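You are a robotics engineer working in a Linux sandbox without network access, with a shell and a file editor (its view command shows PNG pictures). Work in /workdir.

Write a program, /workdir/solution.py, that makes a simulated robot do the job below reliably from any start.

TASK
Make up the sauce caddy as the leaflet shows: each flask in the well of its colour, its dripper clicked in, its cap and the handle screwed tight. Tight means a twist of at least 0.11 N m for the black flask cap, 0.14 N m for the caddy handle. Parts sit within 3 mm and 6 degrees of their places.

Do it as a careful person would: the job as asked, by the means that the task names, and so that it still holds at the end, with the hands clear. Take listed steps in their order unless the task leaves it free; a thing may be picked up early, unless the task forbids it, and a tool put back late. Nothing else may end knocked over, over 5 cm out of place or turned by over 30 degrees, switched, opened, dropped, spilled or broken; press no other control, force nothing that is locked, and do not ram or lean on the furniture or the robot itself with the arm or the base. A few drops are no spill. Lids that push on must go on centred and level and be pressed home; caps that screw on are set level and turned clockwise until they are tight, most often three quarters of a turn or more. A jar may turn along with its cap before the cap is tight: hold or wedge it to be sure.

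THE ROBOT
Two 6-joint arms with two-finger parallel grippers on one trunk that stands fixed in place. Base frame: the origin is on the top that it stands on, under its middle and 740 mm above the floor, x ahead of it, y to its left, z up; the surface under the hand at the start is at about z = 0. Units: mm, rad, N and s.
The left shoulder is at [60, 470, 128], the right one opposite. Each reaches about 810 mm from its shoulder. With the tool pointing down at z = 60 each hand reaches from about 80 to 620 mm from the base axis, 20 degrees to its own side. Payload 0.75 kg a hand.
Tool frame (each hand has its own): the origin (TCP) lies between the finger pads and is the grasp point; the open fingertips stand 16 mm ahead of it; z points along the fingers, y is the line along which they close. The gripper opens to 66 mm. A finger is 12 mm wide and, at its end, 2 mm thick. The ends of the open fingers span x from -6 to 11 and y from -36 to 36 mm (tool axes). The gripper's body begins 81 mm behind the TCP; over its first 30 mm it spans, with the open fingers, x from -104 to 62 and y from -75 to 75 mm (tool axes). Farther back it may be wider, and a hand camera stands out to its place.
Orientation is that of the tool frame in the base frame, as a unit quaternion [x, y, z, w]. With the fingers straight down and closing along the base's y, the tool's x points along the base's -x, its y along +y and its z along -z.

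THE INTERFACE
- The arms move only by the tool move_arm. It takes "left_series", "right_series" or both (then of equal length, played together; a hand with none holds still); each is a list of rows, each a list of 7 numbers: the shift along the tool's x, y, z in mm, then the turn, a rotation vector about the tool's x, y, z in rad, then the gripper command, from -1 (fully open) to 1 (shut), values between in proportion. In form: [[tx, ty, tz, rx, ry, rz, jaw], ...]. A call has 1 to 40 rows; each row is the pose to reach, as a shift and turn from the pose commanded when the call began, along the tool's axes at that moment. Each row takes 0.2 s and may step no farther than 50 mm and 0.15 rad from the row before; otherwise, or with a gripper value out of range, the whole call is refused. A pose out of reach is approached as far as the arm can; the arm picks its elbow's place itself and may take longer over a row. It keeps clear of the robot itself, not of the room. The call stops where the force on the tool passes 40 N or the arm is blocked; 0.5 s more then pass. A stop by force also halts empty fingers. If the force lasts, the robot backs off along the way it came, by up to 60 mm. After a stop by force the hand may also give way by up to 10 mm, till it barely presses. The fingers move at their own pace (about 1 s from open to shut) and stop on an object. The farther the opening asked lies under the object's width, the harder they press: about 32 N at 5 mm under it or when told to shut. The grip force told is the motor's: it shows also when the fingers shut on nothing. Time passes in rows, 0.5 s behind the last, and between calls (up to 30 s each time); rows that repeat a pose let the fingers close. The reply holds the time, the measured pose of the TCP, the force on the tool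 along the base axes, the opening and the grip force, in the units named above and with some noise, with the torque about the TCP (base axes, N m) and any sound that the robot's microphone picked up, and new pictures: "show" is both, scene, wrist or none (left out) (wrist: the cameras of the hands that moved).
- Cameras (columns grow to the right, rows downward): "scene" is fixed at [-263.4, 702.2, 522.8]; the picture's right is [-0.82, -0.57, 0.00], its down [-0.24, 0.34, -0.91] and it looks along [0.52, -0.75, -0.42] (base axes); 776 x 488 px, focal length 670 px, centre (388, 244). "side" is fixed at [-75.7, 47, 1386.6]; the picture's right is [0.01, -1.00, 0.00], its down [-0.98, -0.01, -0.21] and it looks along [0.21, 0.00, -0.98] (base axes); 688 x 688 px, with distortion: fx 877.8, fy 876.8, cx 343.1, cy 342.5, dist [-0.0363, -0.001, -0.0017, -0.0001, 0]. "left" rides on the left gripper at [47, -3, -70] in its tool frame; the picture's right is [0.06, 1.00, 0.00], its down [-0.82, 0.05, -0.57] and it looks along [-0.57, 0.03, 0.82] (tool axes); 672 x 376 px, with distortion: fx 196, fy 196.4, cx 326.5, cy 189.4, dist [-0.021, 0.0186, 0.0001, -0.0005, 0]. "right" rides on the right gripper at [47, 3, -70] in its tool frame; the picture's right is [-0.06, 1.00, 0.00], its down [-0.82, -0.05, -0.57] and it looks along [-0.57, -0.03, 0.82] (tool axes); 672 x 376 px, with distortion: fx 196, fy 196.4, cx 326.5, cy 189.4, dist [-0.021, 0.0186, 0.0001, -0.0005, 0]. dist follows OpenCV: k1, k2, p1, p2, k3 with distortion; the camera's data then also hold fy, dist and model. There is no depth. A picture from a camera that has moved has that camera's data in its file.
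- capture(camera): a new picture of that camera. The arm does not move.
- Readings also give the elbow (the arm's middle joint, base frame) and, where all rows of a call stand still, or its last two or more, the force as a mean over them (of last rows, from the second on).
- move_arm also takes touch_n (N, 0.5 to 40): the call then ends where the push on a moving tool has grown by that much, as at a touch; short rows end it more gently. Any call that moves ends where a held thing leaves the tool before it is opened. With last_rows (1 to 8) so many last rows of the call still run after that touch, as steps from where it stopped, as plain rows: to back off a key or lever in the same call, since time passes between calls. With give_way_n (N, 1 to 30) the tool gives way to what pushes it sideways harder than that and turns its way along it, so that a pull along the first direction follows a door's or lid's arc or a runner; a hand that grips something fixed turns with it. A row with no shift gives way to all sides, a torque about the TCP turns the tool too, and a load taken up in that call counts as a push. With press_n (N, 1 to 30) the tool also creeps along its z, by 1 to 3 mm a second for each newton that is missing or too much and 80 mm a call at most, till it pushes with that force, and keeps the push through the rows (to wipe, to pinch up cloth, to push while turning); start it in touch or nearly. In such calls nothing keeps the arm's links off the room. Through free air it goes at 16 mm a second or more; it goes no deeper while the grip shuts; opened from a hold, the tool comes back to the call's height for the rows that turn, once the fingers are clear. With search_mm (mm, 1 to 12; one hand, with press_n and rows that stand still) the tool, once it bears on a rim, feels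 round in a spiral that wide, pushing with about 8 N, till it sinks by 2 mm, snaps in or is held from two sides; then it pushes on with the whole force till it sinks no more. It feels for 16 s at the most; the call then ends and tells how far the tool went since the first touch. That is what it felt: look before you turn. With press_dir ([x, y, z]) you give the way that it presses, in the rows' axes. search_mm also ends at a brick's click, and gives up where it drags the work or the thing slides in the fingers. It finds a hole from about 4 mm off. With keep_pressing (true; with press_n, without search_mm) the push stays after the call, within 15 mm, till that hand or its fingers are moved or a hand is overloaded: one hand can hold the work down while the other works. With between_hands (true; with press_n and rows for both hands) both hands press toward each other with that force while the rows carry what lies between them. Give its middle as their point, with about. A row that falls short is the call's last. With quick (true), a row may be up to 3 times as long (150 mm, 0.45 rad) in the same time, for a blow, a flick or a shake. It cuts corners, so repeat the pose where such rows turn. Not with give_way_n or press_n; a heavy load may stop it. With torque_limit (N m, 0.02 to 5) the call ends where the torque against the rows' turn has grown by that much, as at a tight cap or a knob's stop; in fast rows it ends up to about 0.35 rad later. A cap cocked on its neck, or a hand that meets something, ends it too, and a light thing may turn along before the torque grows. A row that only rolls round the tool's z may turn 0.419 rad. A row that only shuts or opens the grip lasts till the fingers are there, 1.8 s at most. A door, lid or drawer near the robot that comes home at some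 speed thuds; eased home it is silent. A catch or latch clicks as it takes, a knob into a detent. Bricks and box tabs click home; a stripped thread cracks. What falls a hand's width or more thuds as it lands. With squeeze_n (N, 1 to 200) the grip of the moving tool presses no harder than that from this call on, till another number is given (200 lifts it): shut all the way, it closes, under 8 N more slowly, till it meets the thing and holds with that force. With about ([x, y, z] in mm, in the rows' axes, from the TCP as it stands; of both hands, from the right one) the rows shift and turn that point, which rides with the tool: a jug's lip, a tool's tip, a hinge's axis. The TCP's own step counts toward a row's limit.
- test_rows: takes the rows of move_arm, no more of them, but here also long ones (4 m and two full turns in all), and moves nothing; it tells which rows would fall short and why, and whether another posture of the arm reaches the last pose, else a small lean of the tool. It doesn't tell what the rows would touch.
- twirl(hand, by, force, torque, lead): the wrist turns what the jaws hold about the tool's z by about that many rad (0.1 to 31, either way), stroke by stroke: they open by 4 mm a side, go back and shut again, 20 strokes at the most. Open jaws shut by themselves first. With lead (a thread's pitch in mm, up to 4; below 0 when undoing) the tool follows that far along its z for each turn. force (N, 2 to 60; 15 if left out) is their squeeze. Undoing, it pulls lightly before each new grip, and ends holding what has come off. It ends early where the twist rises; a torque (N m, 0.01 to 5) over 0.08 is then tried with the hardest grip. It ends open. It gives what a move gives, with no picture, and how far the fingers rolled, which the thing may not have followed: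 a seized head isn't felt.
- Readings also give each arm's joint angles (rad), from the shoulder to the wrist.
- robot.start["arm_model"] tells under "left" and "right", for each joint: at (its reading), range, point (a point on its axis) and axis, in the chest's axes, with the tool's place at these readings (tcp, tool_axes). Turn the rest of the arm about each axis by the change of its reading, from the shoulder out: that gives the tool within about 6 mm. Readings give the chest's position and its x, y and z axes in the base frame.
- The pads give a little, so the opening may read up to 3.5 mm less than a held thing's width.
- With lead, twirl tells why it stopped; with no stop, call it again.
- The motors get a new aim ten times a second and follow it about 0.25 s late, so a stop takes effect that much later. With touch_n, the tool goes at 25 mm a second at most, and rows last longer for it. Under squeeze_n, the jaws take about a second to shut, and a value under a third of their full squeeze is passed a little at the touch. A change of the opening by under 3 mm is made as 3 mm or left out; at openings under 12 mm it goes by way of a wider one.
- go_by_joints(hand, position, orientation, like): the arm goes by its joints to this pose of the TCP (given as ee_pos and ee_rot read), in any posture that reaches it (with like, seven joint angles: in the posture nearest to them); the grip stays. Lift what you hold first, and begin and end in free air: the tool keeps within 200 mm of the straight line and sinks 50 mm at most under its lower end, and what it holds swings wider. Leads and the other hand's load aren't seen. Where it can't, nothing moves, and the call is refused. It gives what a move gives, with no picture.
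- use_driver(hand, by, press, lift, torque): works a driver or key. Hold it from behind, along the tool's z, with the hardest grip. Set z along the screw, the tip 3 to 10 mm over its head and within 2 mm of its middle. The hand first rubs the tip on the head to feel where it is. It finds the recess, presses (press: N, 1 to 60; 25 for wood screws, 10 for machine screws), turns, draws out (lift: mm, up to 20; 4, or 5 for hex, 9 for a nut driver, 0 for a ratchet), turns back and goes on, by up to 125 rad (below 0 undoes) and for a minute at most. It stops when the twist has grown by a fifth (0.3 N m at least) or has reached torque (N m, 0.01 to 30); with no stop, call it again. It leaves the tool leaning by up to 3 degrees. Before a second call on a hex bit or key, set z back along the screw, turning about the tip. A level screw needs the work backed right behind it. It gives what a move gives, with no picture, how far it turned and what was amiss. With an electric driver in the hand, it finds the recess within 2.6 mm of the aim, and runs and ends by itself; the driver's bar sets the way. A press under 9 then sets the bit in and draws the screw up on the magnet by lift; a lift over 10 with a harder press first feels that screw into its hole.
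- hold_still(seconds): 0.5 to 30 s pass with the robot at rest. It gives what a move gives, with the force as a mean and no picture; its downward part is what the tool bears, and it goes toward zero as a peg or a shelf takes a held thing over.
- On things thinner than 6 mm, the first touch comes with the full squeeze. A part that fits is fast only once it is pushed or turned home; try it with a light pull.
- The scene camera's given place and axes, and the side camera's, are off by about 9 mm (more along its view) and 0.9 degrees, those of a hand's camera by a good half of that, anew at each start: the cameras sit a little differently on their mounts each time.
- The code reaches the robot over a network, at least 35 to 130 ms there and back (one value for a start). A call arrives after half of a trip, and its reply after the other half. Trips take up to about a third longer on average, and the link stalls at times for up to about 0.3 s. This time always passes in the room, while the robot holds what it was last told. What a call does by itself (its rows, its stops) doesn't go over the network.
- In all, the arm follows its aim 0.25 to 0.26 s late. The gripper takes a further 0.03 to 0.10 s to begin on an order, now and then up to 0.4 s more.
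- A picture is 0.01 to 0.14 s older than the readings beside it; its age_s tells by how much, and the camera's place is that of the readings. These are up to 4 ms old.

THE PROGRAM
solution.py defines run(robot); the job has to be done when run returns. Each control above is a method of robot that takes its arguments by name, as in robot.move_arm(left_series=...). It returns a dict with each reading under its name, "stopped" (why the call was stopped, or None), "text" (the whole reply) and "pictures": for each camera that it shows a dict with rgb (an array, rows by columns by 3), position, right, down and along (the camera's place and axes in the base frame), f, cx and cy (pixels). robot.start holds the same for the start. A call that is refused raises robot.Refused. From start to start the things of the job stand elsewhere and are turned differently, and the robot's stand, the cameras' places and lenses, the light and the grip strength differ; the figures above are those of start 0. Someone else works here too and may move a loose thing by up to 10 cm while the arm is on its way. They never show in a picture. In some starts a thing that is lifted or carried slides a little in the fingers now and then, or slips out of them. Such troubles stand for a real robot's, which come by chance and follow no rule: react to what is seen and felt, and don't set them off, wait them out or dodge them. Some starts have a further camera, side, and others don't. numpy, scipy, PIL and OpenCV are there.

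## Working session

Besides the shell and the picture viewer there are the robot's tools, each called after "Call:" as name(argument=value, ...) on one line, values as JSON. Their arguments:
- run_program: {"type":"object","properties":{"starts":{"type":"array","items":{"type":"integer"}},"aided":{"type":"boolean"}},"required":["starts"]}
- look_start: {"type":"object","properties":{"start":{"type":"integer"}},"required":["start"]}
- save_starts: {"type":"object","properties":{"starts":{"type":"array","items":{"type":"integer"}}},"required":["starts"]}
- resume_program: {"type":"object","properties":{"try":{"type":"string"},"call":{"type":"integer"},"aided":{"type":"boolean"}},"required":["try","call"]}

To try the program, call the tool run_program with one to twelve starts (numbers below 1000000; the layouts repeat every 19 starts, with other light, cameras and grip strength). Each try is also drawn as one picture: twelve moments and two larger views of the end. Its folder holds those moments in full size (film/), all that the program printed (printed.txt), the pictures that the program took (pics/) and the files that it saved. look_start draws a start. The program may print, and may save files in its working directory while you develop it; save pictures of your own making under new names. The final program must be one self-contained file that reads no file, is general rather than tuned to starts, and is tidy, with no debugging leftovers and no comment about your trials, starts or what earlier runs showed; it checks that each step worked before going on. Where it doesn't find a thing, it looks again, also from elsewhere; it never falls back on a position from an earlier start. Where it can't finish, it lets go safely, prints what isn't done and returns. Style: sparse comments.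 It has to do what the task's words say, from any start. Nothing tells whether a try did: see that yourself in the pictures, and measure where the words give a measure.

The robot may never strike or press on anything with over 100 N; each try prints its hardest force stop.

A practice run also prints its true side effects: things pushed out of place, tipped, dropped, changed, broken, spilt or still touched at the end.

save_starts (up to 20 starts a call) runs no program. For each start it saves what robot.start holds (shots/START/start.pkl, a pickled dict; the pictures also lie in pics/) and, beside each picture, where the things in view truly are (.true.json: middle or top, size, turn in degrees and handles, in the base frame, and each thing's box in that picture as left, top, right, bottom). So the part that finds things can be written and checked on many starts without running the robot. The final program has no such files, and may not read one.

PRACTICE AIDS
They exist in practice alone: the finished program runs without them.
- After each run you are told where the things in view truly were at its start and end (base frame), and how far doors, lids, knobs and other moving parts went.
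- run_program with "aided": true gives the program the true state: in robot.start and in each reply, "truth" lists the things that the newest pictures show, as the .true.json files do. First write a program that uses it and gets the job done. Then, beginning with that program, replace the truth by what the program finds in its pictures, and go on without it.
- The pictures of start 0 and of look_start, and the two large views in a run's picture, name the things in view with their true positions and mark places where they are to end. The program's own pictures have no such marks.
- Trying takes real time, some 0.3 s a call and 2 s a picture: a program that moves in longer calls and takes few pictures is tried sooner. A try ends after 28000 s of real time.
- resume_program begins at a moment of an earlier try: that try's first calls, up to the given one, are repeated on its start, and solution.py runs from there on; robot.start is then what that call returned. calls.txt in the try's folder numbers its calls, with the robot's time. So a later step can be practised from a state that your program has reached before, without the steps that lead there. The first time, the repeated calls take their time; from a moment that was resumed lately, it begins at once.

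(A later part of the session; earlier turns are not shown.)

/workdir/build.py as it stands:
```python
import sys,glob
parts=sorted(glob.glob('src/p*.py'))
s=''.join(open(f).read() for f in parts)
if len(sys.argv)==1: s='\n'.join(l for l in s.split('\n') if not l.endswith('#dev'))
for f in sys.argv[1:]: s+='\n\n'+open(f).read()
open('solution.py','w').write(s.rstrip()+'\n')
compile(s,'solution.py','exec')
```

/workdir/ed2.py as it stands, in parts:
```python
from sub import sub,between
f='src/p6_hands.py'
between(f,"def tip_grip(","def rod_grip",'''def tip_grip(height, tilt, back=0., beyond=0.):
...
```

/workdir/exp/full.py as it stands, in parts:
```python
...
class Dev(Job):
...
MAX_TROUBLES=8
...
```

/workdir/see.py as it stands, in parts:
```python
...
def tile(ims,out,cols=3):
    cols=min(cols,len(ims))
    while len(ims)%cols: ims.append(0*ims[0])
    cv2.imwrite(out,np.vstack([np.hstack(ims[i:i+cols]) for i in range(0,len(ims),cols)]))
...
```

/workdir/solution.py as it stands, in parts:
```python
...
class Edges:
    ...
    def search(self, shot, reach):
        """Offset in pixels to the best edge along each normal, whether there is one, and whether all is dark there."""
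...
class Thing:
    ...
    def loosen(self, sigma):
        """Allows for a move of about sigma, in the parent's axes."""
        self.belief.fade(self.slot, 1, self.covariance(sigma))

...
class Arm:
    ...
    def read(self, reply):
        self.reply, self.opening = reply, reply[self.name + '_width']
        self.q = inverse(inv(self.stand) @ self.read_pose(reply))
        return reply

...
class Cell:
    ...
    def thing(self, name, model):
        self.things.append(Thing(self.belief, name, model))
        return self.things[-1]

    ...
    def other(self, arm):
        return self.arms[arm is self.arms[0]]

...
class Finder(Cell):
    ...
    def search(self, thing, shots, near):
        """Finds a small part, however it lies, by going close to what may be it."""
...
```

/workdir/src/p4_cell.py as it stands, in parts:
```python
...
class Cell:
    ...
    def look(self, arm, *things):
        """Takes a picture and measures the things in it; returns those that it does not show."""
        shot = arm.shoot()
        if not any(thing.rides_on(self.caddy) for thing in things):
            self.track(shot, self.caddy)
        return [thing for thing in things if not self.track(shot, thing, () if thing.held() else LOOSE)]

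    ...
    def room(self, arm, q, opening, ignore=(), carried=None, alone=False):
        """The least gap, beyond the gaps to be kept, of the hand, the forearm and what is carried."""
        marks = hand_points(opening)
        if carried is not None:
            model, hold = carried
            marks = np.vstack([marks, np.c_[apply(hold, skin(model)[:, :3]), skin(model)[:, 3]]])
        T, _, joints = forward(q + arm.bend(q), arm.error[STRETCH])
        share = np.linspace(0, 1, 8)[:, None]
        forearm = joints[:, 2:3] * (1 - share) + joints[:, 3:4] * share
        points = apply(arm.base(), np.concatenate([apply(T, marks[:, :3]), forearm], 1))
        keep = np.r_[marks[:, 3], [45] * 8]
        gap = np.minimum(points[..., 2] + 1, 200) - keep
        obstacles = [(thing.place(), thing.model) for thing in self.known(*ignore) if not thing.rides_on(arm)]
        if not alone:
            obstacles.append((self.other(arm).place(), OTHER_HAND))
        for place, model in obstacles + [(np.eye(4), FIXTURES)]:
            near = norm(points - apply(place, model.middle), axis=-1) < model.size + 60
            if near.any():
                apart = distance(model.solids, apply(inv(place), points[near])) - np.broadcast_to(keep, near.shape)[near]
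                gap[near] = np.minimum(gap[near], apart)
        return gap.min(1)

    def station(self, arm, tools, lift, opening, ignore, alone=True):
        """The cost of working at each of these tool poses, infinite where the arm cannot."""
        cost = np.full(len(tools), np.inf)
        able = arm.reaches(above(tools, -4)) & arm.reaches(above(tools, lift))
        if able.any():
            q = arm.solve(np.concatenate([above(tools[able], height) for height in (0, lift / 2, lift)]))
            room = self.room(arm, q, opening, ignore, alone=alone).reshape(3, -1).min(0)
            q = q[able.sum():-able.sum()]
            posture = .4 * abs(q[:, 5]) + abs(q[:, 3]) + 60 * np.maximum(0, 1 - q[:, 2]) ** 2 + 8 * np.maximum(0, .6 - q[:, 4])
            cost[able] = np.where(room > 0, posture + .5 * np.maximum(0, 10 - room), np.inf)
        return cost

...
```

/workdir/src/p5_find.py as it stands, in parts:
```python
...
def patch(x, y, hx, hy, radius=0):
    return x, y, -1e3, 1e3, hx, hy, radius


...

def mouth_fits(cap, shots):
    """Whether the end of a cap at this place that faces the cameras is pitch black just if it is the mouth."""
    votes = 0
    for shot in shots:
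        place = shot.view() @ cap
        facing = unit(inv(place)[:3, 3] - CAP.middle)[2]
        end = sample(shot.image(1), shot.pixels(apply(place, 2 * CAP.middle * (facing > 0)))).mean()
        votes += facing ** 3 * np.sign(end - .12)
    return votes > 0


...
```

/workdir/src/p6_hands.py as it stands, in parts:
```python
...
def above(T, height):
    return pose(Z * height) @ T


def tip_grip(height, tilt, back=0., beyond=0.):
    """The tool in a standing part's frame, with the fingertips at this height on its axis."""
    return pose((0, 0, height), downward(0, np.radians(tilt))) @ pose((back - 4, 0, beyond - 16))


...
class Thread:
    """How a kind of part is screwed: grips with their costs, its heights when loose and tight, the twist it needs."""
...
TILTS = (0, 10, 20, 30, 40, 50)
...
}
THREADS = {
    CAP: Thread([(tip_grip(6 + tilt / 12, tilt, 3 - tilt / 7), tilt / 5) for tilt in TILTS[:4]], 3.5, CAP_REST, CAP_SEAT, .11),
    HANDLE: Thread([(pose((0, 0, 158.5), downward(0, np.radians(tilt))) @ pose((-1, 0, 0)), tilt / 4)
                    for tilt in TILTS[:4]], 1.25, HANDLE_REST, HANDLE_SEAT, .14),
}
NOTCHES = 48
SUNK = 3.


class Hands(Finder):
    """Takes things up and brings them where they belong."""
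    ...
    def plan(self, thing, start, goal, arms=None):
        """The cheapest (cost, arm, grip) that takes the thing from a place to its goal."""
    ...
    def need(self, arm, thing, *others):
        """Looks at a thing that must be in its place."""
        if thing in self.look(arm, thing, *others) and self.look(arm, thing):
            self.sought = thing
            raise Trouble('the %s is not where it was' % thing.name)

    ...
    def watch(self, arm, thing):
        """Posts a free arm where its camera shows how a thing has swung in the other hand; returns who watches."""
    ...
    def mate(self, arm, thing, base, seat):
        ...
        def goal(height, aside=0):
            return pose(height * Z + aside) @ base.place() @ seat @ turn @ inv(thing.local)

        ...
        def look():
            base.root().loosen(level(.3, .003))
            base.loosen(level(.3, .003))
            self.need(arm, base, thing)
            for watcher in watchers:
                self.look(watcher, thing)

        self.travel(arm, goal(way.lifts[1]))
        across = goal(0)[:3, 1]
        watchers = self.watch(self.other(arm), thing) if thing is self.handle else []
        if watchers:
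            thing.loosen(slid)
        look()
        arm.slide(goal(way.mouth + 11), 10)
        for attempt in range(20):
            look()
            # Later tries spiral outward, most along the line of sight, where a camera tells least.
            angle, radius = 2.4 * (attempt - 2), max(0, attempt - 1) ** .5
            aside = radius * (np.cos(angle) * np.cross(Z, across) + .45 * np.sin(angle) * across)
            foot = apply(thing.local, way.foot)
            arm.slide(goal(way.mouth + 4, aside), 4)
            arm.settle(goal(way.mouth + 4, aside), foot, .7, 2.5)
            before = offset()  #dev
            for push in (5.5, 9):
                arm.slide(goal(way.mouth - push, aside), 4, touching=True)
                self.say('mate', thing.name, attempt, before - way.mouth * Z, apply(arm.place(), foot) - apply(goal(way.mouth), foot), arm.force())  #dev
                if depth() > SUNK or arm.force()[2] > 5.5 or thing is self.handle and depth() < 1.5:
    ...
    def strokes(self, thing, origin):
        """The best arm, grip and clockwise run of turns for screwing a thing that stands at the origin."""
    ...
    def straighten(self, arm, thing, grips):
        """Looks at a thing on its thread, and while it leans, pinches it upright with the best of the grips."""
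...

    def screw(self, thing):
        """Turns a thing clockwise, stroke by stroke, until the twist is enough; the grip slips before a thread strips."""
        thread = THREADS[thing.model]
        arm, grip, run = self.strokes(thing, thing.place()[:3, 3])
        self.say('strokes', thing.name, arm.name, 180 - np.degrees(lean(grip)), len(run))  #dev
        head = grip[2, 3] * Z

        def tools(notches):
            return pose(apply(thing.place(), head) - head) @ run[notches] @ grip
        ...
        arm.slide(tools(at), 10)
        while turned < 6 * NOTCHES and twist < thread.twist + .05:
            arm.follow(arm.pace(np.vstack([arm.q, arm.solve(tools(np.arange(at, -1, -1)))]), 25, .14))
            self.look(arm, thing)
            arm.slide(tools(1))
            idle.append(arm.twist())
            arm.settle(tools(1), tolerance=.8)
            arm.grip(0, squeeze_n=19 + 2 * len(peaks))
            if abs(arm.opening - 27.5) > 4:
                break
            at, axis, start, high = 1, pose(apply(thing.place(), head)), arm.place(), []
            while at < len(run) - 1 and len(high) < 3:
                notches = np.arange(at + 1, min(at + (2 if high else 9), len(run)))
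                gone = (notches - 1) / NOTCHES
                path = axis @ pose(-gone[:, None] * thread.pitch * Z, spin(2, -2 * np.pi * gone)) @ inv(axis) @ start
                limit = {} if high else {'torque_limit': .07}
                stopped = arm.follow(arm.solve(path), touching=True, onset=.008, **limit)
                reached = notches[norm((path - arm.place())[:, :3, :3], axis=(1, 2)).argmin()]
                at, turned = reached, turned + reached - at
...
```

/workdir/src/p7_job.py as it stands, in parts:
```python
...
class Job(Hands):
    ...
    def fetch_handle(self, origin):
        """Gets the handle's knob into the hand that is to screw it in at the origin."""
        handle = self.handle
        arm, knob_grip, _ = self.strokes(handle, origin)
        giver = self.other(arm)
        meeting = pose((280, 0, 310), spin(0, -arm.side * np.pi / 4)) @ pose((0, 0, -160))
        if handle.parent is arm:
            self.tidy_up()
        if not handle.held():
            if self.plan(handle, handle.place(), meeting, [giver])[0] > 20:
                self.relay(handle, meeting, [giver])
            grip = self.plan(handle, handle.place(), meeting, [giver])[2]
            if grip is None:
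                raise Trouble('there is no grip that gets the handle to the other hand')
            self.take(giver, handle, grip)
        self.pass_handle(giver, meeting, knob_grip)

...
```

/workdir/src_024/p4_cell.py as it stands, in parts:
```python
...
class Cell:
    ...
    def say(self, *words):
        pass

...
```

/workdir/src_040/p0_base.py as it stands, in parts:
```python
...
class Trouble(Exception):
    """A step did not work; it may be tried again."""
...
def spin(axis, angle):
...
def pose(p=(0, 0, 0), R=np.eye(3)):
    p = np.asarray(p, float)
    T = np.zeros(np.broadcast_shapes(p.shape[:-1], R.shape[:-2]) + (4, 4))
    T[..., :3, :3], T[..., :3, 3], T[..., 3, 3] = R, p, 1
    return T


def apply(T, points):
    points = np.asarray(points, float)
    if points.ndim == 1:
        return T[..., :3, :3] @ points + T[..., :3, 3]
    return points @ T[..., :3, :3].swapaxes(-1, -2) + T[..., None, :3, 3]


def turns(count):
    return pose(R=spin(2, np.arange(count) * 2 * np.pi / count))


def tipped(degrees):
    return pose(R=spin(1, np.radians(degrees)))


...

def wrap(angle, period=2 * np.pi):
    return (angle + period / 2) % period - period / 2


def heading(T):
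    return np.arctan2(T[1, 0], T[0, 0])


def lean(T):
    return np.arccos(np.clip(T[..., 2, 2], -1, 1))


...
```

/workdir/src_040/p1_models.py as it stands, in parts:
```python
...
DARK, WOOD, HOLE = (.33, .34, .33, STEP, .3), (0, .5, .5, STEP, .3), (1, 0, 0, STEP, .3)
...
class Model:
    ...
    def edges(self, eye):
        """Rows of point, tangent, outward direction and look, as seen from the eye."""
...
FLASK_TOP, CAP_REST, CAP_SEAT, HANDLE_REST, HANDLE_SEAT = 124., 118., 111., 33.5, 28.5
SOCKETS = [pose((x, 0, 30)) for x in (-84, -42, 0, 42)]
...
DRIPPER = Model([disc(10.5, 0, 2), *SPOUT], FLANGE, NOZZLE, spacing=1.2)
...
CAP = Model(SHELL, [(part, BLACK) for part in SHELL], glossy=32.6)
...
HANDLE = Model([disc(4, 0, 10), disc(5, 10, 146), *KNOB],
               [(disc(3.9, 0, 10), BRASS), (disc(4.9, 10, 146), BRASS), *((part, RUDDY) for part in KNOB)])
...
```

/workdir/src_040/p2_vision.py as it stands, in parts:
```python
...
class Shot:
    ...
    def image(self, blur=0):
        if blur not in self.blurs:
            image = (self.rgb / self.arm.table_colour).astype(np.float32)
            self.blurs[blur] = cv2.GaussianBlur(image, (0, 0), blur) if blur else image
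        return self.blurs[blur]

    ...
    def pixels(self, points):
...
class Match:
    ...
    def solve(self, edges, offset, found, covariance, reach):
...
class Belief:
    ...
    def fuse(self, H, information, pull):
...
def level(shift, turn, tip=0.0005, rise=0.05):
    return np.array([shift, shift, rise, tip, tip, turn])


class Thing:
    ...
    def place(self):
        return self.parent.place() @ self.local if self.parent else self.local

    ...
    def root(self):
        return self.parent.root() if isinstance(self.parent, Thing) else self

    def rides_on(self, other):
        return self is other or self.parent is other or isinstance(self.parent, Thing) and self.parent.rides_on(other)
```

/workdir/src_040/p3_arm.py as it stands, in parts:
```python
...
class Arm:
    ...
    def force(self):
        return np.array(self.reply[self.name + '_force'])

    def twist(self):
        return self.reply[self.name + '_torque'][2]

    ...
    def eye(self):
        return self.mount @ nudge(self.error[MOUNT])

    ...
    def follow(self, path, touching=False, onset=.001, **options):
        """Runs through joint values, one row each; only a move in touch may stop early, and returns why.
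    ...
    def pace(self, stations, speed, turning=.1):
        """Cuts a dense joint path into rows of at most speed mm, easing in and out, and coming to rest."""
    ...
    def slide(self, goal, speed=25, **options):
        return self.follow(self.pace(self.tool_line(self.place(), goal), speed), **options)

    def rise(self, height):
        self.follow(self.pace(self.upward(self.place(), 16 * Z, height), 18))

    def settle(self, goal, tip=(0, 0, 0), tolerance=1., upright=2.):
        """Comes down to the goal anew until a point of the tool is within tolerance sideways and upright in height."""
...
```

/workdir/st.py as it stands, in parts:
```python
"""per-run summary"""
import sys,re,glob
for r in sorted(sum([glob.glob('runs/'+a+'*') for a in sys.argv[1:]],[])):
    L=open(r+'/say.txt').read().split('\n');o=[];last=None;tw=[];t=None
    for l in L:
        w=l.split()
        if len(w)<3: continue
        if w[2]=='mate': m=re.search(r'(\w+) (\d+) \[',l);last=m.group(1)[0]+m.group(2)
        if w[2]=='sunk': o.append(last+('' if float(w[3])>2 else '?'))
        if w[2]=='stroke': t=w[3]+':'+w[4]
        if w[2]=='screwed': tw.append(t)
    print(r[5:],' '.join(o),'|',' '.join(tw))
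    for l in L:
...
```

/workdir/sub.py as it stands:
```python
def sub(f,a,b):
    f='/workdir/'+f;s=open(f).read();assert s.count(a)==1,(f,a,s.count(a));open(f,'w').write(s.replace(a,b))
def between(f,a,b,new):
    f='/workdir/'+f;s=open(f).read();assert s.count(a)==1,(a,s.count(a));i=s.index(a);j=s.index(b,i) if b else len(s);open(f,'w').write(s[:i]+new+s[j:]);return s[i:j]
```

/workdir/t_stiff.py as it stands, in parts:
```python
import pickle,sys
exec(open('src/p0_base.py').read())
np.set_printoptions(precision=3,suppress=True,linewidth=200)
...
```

View /tmp/m1.png

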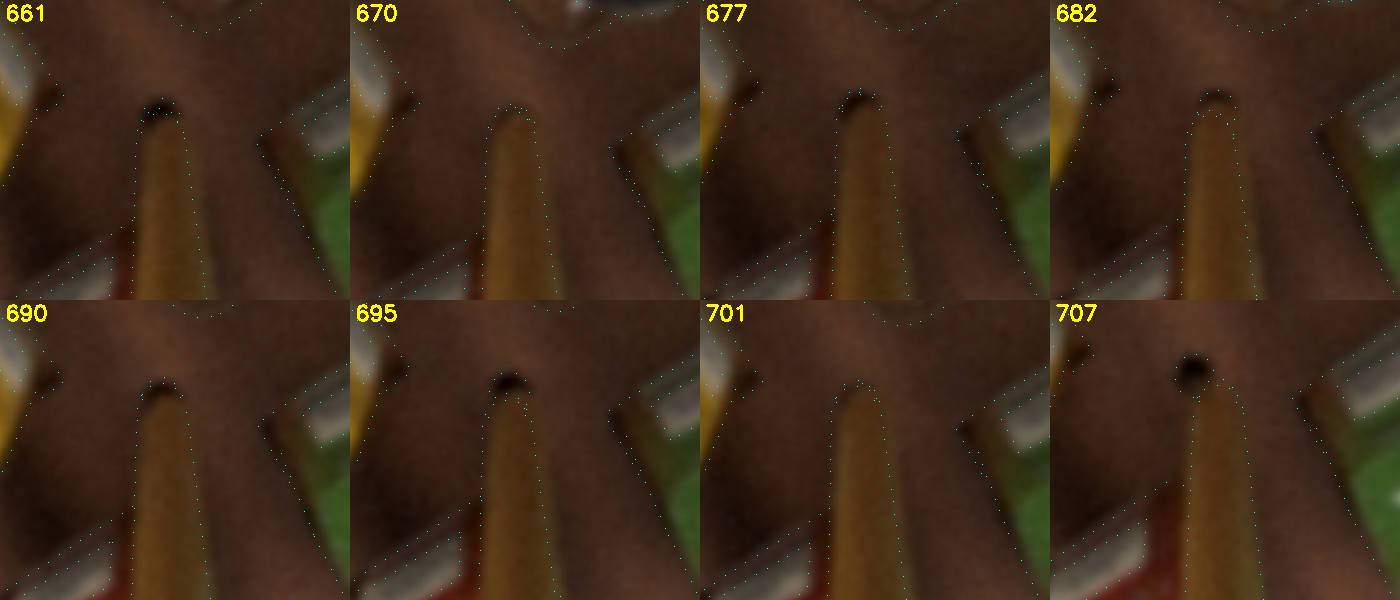

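View /tmp/m.png

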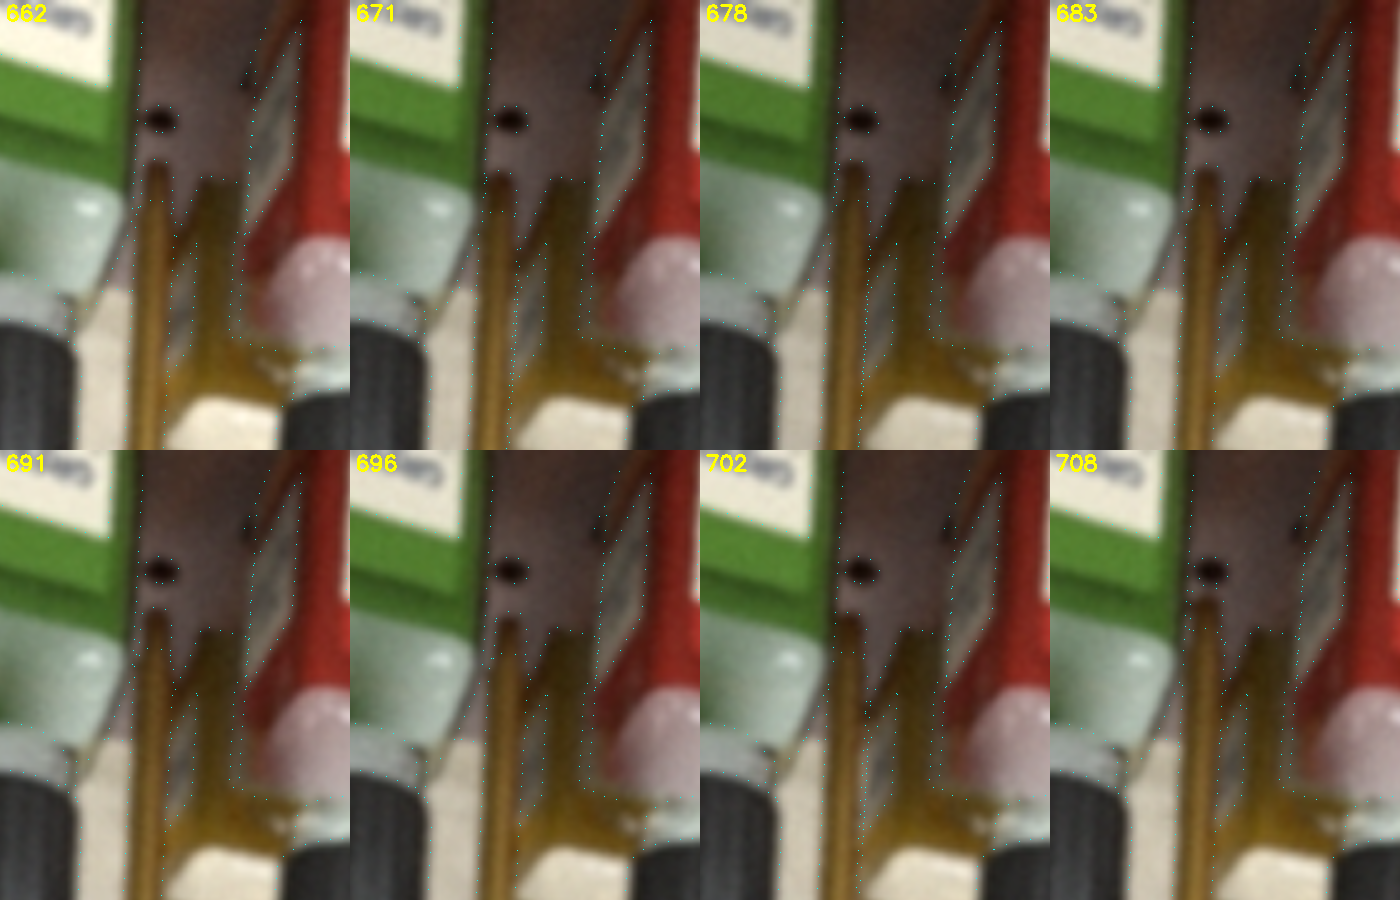

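```bash
cd /workdir && cat > ed1.py <<'EOF'
from sub import *
f='src/p6_hands.py'
sub(f,"""        across = goal(0)[:3, 1]
        watchers = self.watch(self.other(arm), thing) if thing is self.handle else []
        if watchers:
            thing.loosen(slid)
""","""        across, along = .5 * goal(0)[:3, 1], np.cross(Z, goal(0)[:3, 1])
        watchers = self.watch(self.other(arm), thing) if thing is self.handle else []
        if watchers:
            along *= .55
            thing.loosen(slid)
""")
sub(f,"where a camera tells least.","where one camera tells least.")
sub(f,"(np.cos(angle) * np.cross(Z, across) + .45 * np.sin(angle) * across)","(np.cos(angle) * along + np.sin(angle) * across)")
EOF
python ed1.py && python build.py && awk 'length>120 {print FILENAME":"FNR": "$0}' src/*.py | grep -v '#dev$'; cat > lint.py <<'EOF'
import ast,re,collections
s=open('solution.py').read();t=ast.parse(s)
words=collections.Counter(re.findall(r'[A-Za-z_]\w*',s))
for n in ast.walk(t):
    if isinstance(n,(ast.FunctionDef,ast.ClassDef)) and words[n.name]<2: print('unused',n.name)
loads={n.id for n in ast.walk(t) if isinstance(n,ast.Name) and isinstance(n.ctx,ast.Load)}
for n in t.body:
    if isinstance(n,ast.Assign):
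        for m in ast.walk(n.targets[0]):
            if isinstance(m,ast.Name) and m.id not in loads: print('unused const',m.id)
al={n.attr for n in ast.walk(t) if isinstance(n,ast.Attribute) and isinstance(n.ctx,ast.Load)}
print('attrs',{n.attr for n in ast.walk(t) if isinstance(n,ast.Attribute) and isinstance(n.ctx,ast.Store)}-al)
for f in ast.walk(t):
    if isinstance(f,ast.FunctionDef):
        l={n.id for n in ast.walk(f) if isinstance(n,ast.Name) and isinstance(n.ctx,ast.Load)}
        st={n.id for n in ast.walk(f) if isinstance(n,ast.Name) and isinstance(n.ctx,ast.Store)}|{a.arg for a in f.args.args}
        if st-l-{'_','self'}: print(f.name,st-l-{'_','self'})
print(len(s.split('\n')),'lines',[l for l in s.split('\n') if re.search(r'say|#dev|\.log\(\'|note\(|open\(|pickle|truth',l)])
EOF
python lint.py
```

```text
src/p2_vision.py:107:         u, image, reach = shot.pixels(apply(places, self.points[pick])), shot.image(scale / 2), scale * self.normal[pick]
src/p2_vision.py:155:             draws = np.vstack([best, best[random.integers(len(best), size=count)] + width * random.normal(size=(count, 6))])
src/p3_arm.py:3: OFFSET, DRIFT, SAG, STAND, STRETCH, MOUNT = (slice(*s) for s in ((0, 6), (6, 12), (12, 18), (18, 24), (24, 26), (26, 32)))
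src/p3_arm.py:160:         lifted = pose(foot + np.linspace(0, height, 3 + int(height / 6))[:, None, None] * Z, tilts) @ pose(-foot) @ start
src/p4_cell.py:156:                 apart = distance(model.solids, apply(inv(place), points[near])) - np.broadcast_to(keep, near.shape)[near]
src/p4_cell.py:168:             posture = .4 * abs(q[:, 5]) + abs(q[:, 3]) + 60 * np.maximum(0, 1 - q[:, 2]) ** 2 + 8 * np.maximum(0, .6 - q[:, 4])
src/p5_find.py:64:     'holder': [Sign(26, [('beech', [patch(0, 0, 104, 18)], 10), ('white', [patch(*s[:2, 3], 7, 7, 7) for s in SOCKETS], 8)],
src/p5_find.py:75: TUMBLING = {CAP: ('black', 11, [np.eye(4), *turns(10) @ tipped(90), *turns(8) @ tipped(55), *turns(8) @ tipped(125), tipped(180)]),
src/p6_hands.py:55:         spares=[tip_grip(min(4.5 + abs(tilt) / 15, 10.5), tilt, beyond=2) for tilt in (-40, -65, 75, -90, 90, -115, 115)],
src/p6_hands.py:71:     CAP: Thread([(tip_grip(6 + tilt / 12, tilt, 3 - tilt / 7), tilt / 5) for tilt in TILTS[:4]], 3.5, CAP_REST, CAP_SEAT, .11),
src/p6_hands.py:138:         self.belief.fuse(np.eye(len(self.belief.P))[thing.slot], np.outer(slope, slope) / .09, -slope * gripped[1] / .09)
src/p6_hands.py:266:         """Lays a thing anew on the table, as the first hop of its cheapest way to a goal that one of the arms is to reach."""
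src/p6_hands.py:269:         ends = np.array([[self.ends(arm, thing, place, grip, 0)[1] + cost / 2 for arm, grip, cost in holds] for place in places])
src/p6_hands.py:361:         """Turns a thing clockwise, stroke by stroke, until the twist is enough; the grip slips before a thread strips."""
src/p7_job.py:31:             pairs = zip(*linear_sum_assignment(costs ** 2)) if costs.shape[1] > 1 else ((k, 0) for k in range(len(parts)))
src/p7_job.py:32:             _, arm, grip, part, base, seat = max((plans[i][k] for i, k in pairs), key=lambda plan: plan[0] if plan[1] else -1)
src/p7_job.py:186:         return [part.name for _, parts in steps for part in parts if part not in self.done or not part.rides_on(self.caddy)]
unused wrap
attrs set()
places {'score'}
1793 lines []
```

```bash
cd /workdir && cat > ed1.py <<'EOF'
from sub import *
import re
f='src/p0_base.py'
between(f,"def wrap(","def heading(","")
f='src/p1_models.py'
s=open(f).read();open(f,'w').write(s.replace('strokes(','edge_rows('))
sub(f,"""                found.append(edge_rows(p[rim] + z * Z, np.cross(Z, n[rim]), n[rim] + up * Z, DARK if mirrors else look))
""","""                found.append(edge_rows(p + z * Z, np.cross(Z, n), n + up * Z, DARK if mirrors else look)[rim])
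""")
f='src/p2_vision.py'
sub(f,"""        u, image, reach = shot.pixels(apply(places, self.points[pick])), shot.image(scale / 2), scale * self.normal[pick]
""","""        image = shot.image(scale / 2)
        u, reach = shot.pixels(apply(places, self.points[pick])), scale * self.normal[pick]
""")
sub(f,"""            draws = np.vstack([best, best[random.integers(len(best), size=count)] + width * random.normal(size=(count, 6))])
""","""            parents = best[random.integers(len(best), size=count)]
            draws = np.vstack([best, parents + width * random.normal(size=(count, 6))])
""")
f='src/p3_arm.py'
sub(f,"(slice(*s) for s in ((0, 6), (6, 12), (12, 18), (18, 24), (24, 26), (26, 32)))","np.s_[0:6, 6:12, 12:18, 18:24, 24:26, 26:32]")
sub(f,"""        lifted = pose(foot + np.linspace(0, height, 3 + int(height / 6))[:, None, None] * Z, tilts) @ pose(-foot) @ start
""","""        heights = np.linspace(0, height, 3 + int(height / 6))
        lifted = pose(foot + heights[:, None, None] * Z, tilts) @ pose(-foot) @ start
""")
f='src/p4_cell.py'
sub(f,"keep = np.r_[marks[:, 3], [45] * 8]","keep = np.tile(np.r_[marks[:, 3], [45] * 8], (len(q), 1))")
sub(f,"np.broadcast_to(keep, near.shape)[near]","keep[near]")
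sub(f,"""            q = q[able.sum():-able.sum()]
            posture = .4 * abs(q[:, 5]) + abs(q[:, 3]) + 60 * np.maximum(0, 1 - q[:, 2]) ** 2 + 8 * np.maximum(0, .6 - q[:, 4])
""","""            elbow, forearm, wrist, roll = q[able.sum():-able.sum(), 2:].T
            posture = .4 * abs(roll) + abs(forearm) + 60 * np.maximum(0, 1 - elbow) ** 2 + 8 * np.maximum(0, .6 - wrist)
""")
f='src/p5_find.py'
sub(f,"""10), ('white', [patch(*s[:2, 3], 7, 7, 7) for s in SOCKETS], 8)],
                    range(0, 360, 4))],""","""10),
                         ('white', [patch(*s[:2, 3], 7, 7, 7) for s in SOCKETS], 8)], range(0, 360, 4))],""")
between(f,"TUMBLING = {","\n\ndef mouth_fits","""TUMBLING = {
    CAP: ('black', 11,
          [np.eye(4), *turns(10) @ tipped(90), *turns(8) @ tipped(55), *turns(8) @ tipped(125), tipped(180)]),
    DRIPPER: ('pale', 6, [np.eye(4), *turns(9) @ tipped(115), *turns(8) @ tipped(65), *turns(10) @ tipped(90)]),
}
""")
f='src/p6_hands.py'
sub(f,"tilt, beyond=2) for tilt in (-40, -65,","tilt, beyond=2)\n                for tilt in (-40, -65,")
between(f,"THREADS = {","NOTCHES =","""THREADS = {
    CAP: Thread(
        grips=[(tip_grip(6 + tilt / 12, tilt, 3 - tilt / 7), tilt / 5) for tilt in TILTS[:4]],
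        pitch=3.5, rest=CAP_REST, seat=CAP_SEAT, twist=.11),
    HANDLE: Thread(
        grips=[(tip_grip(158.5, tilt, 3, beyond=16), tilt / 4) for tilt in TILTS[:4]],
        pitch=1.25, rest=HANDLE_REST, seat=HANDLE_SEAT, twist=.14),
}
TWIST_MARGIN = .05
""")
sub(f,"""        self.belief.fuse(np.eye(len(self.belief.P))[thing.slot], np.outer(slope, slope) / .09, -slope * gripped[1] / .09)
""","""        H = np.eye(len(self.belief.P))[thing.slot]
        self.belief.fuse(H, np.outer(slope, slope) / .09, -slope * gripped[1] / .09)
""")
sub(f,"Lays a thing anew on the table, as the first hop of its cheapest way to a goal that one of the arms is to reach.","Lays a thing anew on the table: the first hop of its cheapest way to a goal, which the arms are to reach.")
sub(f,"for arm, grip, cost in holds] for place in places])","for arm, grip, cost in holds]\n                         for place in places])")
between(f,"    def screw(self",None,'''    def stroke(self, arm, centre, pitch, last, idle):
        """Turns the shut hand clockwise from the first notch on; returns the notch reached and the twists at a stop.

        Twists that are read while the thread runs freely are added to idle.
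        """
        at, axis, start, high = 1, pose(centre), arm.place(), []
        while at < last and len(high) < 3:
            notches = np.arange(at, min(at + (1 if high else 8), last)) + 1
            gone = (notches - 1) / NOTCHES
            path = axis @ pose(-gone[:, None] * pitch * Z, spin(2, -2 * np.pi * gone)) @ inv(axis) @ start
            limit = {} if high else {'torque_limit': .07}
            stopped = arm.follow(arm.solve(path), touching=True, onset=.008, **limit)
            at = notches[norm((path - arm.place())[:, :3, :3], axis=(1, 2)).argmin()]
            self.say('   turn', at, arm.twist(), arm.opening, arm.force(), (arm.place() - path[at - notches[0]])[:3, 3], stopped)  #dev
            if arm.opening < 23:
                break
            if stopped or high or arm.twist() > np.median(idle) + .11:
                high.append(arm.twist())
            else:
                idle.append(arm.twist())
        return at, high

    def screw(self, thing):
        """Turns a thing, stroke by stroke, until the twist is enough; the grip slips before a thread strips."""
        thread = THREADS[thing.model]
        arm, grip, run = self.strokes(thing, thing.place()[:3, 3])
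        self.say('strokes', thing.name, arm.name, 180 - np.degrees(lean(grip)), len(run))  #dev
        head = grip[2, 3] * Z

        def tools(notches):
            return pose(apply(thing.place(), head) - head) @ run[notches] @ grip

        at, turned, idle, peaks, tight = len(run) // 2, 0, [], [], False
        self.straighten(arm, thing, run @ grip)
        arm.grip(44)
        arm.slide(tools(at), 10)
        while turned < 6 * NOTCHES and not tight:
            arm.follow(arm.pace(np.vstack([arm.q, arm.solve(tools(np.arange(at, -1, -1)))]), 25, .14))
            self.look(arm, thing)
            arm.slide(tools(1))
            idle.append(arm.twist())
            arm.settle(tools(1), tolerance=.8)
            arm.grip(0, squeeze_n=19 + 2 * len(peaks))
            if abs(arm.opening - 27.5) > 4:
                break
            at, high = self.stroke(arm, apply(thing.place(), head), thread.pitch, len(run) - 1, idle)
            turned += at - 1
            peaks = peaks + [peak - np.median(idle) for peak in high] if high else []
            tight = sum(peak >= thread.twist + TWIST_MARGIN for peak in peaks) > 1
            arm.grip(44)
            thing.local = above(thing.local, -(at - 1) * thread.pitch / NOTCHES)
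            thing.local[2, 3] = max(thing.local[2, 3], thread.seat)
            thing.root().loosen(level(.5, .005))
            thing.parent.loosen(level(.4, .01))
            thing.loosen(level(.2, 0, .005, .8))
            self.say(' stroke', turned, '/'.join('%.2f' % p for p in sorted(peaks + [0, 0])[-2:]).replace('0.', '.'), np.median(idle), thing.local[:3, 3])  #dev
        arm.rise(25)
        self.need(arm, thing)
        self.say('screwed', thing.local[:3, 3], np.degrees(lean(thing.local)))  #dev
        if not tight or thing.local[2, 3] > thread.seat + 3.5:
            raise Trouble('the %s is not screwed tight' % thing.name)


''')
sub(f,"""            if abs(arm.opening - 27.5) > 4:
                break
""","""            if abs(arm.opening - 27.5) > 4:
                raise Trouble('the fingers did not close on the %s' % thing.name)
""")
f='src/p7_job.py'
between(f,"            pairs = zip(","            if arm:","""            pairs = zip(*linear_sum_assignment(costs ** 2)) if costs.shape[1] > 1 else np.ndindex(costs.shape)
            hardest = max((plans[i][k] for i, k in pairs), key=lambda plan: plan[0] if plan[1] else -1)
            arm, grip, part, base, seat = hardest[1:]
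            self.say('fetch', part.name, base.name, hardest[0], arm and (arm.name, 180 - np.degrees(lean(grip))))  #dev
""")
sub(f,"for part in parts if part not in self.done or not part.rides_on(self.caddy)]","for part in parts\n                if part not in self.done or not part.rides_on(self.caddy)]")
EOF
python ed1.py && python build.py && python lint.py && awk 'length>120' solution.py; cat > tmp.py <<'EOF'
import glob,numpy as np
a={};exec(open('solution.py').read(),a)
b={};exec(''.join(open(f).read() for f in sorted(glob.glob('src_040/p*.py'))),b)
print(max(abs(x[0]-y[0]).max()+abs(x[1]-y[1]) for k in ('CAP','HANDLE') for x,y in zip(a['THREADS'][a[k]].grips,b['THREADS'][b[k]].grips)))
print([abs(a[k].edges(np.array([50,80,e]))-b[k].edges(np.array([50,80,e]))).max() for k in ('CAP','HANDLE','FLASK') for e in (50,200)],a['DRIFT'])
EOF
python tmp.py
```

```text
attrs set()
places {'score'}
1814 lines []
0.0
[np.float64(0.0), np.float64(0.0), np.float64(0.0), np.float64(0.0), np.float64(0.0), np.float64(0.0)] slice(6, 12, None)
```

```bash
cd /workdir && grep -h " lean " runs/04[01]_*/say.txt | awk '{print $4}' | sort -n | tail -8 | tr '\n' ' '; echo; grep -h "confirm cap" runs/04[01]_*/say.txt | awk '{print $NF}' | sort -n | tail -8 | tr '\n' ' '; echo; grep " OK " runs/041_start142/say.txt | tr '\n' ';'; cat exp/fumble.py | head -30; cat > exp/r.py <<'EOF'
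RESUME=('041_start142',CALL);MAX_TROUBLES=5
_mate=Dev.mate;_k=[0]
def mate(s,arm,thing,base,seat):
    if thing.model is CAP:
        _k[0]+=1
        seat=seat@pose(8*Z)@turns(4)[_k[0]%4]@tipped([0,12,16,10,20][min(_k[0],4)])@pose(-8*Z)
    return _mate(s,arm,thing,base,seat)
Dev.mate=mate
def _h(s,*a): raise SystemExit
Dev.screw_handle=_h
EOF
n=$(grep "OK click_dripper" runs/041_start142/say.txt | tail -1 | cut -d' ' -f1); sed -i "s/CALL/$n/" exp/r.py; python build.py exp/full.py exp/r.py; echo $n
```

```text
1.398 1.407 1.429 1.437 1.563 1.825 2.261 5.45 
1.179 1.221 1.223 1.288 1.323 1.433 1.632 1.669 
30 57s OK survey;53 102s OK place_flask;76 135s OK place_flask;100 170s OK place_flask;122 201s OK place_flask;149 245s OK click_dripper;178 295s OK click_dripper;207 341s OK click_dripper;233 379s OK click_dripper;323 566s OK screw_cap;394 709s OK screw_cap;522 962s OK screw_cap;601 1123s OK screw_cap;778 1495s OK screw_handle;779 1499s OK withdraw;779 1499s OK withdraw;MAX_TROUBLES=16
def _take(c,arm,thing,grip):
    Job.take(c,arm,thing,grip)
    if not hasattr(c,'rng'):
        c.rng=np.random.default_rng(int(abs(c.caddy.local[0,3])));c.todo={m:c.rng.integers(4) if m is not HANDLE else c.rng.integers(2)*9 for m in WAYS}
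    c.todo[thing.model]-=1
    if c.todo[thing.model]==-1:
        h=c.rng.choice([30,70,110]) if thing.model is not FLASK else 25;arm.rise(h);g=arm.gripped
        arm.grip(g+8);c.robot.hold_still(seconds=2);arm.grip(0);arm.gripped=g;c.say('FUMBLE',thing.name,h);arm.rise(3)
Dev.take=_take
233
```

Call:
resume_program(try="041_start142", call=233, aided=true)

```text
start 142: the program ran to its end; ended at 1619 s after 640 calls; force stops 0; side effects: none; picture: runs/042_start142/film.png
truly, at the start (base frame, mm): sauce caddy middle [413.0, 64.0, 20.0], turned -111.0 degrees; red sauce flask middle [452.0, 288.0, 62.0], turned 180.0 degrees; yellow sauce flask middle [344.0, 231.0, 62.0], turned 144.0 degrees; green sauce flask middle [227.0, 147.0, 62.0], turned 101.0 degrees; brown sauce flask middle [257.0, 376.0, 62.0], turned -64.0 degrees; white dripper middle [370.0, -71.0, 34.0], turned -90.0 degrees; black flask cap middle [219.0, -273.0, 16.0], turned 37.0 degrees; white dripper middle [370.0, -113.0, 34.0], turned -90.0 degrees; black flask cap middle [507.0, -109.0, 16.0], turned 3.0 degrees; white dripper middle [370.0, -155.0, 34.0], turned -90.0 degrees; black flask cap middle [495.0, -292.0, 16.0], turned -17.0 degrees; white dripper middle [370.0, -197.0, 34.0], turned -90.0 degrees; black flask cap middle [501.0, -224.0, 16.0], turned -140.0 degrees; caddy handle middle [238.0, -331.0, 10.0], turned -73.0 degrees; dripper holder middle [370.0, -155.0, 15.0], turned -90.0 degrees; leaflet middle [666.0, 162.0, 133.0], turned -86.0 degrees
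truly, at the end (base frame, mm): sauce caddy middle [414.0, 66.0, 20.0], turned -112.0 degrees; red sauce flask middle [461.0, 86.0, 70.0], turned 158.0 degrees; yellow sauce flask middle [434.0, 17.0, 70.0], turned 156.0 degrees; green sauce flask middle [393.0, 114.0, 70.0], turned 155.0 degrees; brown sauce flask middle [366.0, 45.0, 70.0], turned -25.0 degrees; white dripper middle [461.0, 86.0, 136.0], turned -112.0 degrees; black flask cap middle [434.0, 17.0, 135.0], turned -162.0 degrees; white dripper middle [393.0, 114.0, 136.0], turned -85.0 degrees; black flask cap middle [461.0, 86.0, 135.0], turned 64.0 degrees; white dripper middle [434.0, 17.0, 136.0], turned -55.0 degrees; black flask cap middle [393.0, 114.0, 135.0], turned 69.0 degrees; white dripper middle [366.0, 45.0, 136.0], turned -90.0 degrees; black flask cap middle [366.0, 45.0, 135.0], turned 23.0 degrees; caddy handle middle [238.0, -331.0, 10.0], turned -73.0 degrees; leaflet middle [666.0, 162.0, 133.0], turned -86.0 degrees; dripper holder middle [367.0, -156.0, 15.0], turned -90.0 degrees
10 the cap cannot be brought to its place in this grip
310 the cap cannot be brought to its place in this grip
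422 the cap does not sit right
gave up
cpu 27 calls 640
```

```bash
cd /workdir && grep -E " (lean|confirm|sunk|screwed|TROUBLE|OK|!!)" runs/042_start142/say.txt | grep -v "torque grew" | cut -c1-150; python st.py 042 | head -1
```

```text
0 0s OK <lambda>
10 396s TROUBLE screw_cap the cap cannot be brought to its place in this grip < screw_cap:1714 mate:1899 mate:1380
21 415s OK take_stock
52 470s sunk 6.253 [-1.04 -1.08  1.75]
56 474s confirm cap [-0.25  0.63  3.51] 0.852
60 487s lean 26.235 [  0.14  -0.4  120.01]
68 502s lean 0.161 [  0.04  -0.11 118.1 ]
158 685s screwed [  0.11  -0.39 111.14] 0.443
158 685s OK screw_cap
218 785s sunk 4.849 [-0.81 -0.79  3.15]
222 790s confirm cap [ 0.06 -0.01 -0.23] 0.157
226 800s lean 0.051 [  0.09  -0.02 118.03]
298 957s screwed [  0.22   0.1  110.89] 0.715
298 957s OK screw_cap
310 977s TROUBLE screw_cap the cap cannot be brought to its place in this grip < screw_cap:1714 mate:1899 mate:1380
321 995s OK take_stock
418 1166s sunk 5.047 [-2.14  2.53  2.95]
422 1171s confirm cap [ 0.02 -0.17  1.94] 27.252
422 1171s TROUBLE screw_cap the cap does not sit right < screw_cap:1717 confirm:1688
445 1211s OK take_stock
445 1211s OK tidy_up
449 1222s lean 27.152 [  0.3    0.05 119.63]
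457 1244s lean 0.946 [  0.18  -0.15 117.52]
503 1345s screwed [  0.6   -0.22 112.1 ] 0.668
503 1345s OK screw_cap
583 1497s sunk 2.925 [ 0.51 -2.31  5.08]
587 1502s confirm cap [-0.04  0.23 -0.12] 0.577
591 1512s lean 0.868 [ -0.03   0.08 118.04]
640 1619s screwed [  0.31   0.13 111.46] 1.529
640 1619s OK screw_cap
042_start142 c5 c7 c16 c8 | 99:.28/.35 99:.23/.41 100:.31/.32 99:.27/.31
```

```bash
cd /workdir && python build.py && python lint.py && rm -rf src_043 && cp -r src src_043 && cp solution.py src_043/final.txt && rm -rf runs/040_*/log runs/041_start1{37,40,44,45,46,55,61}/log
```

```text
attrs set()
places {'score'}
1814 lines []
```

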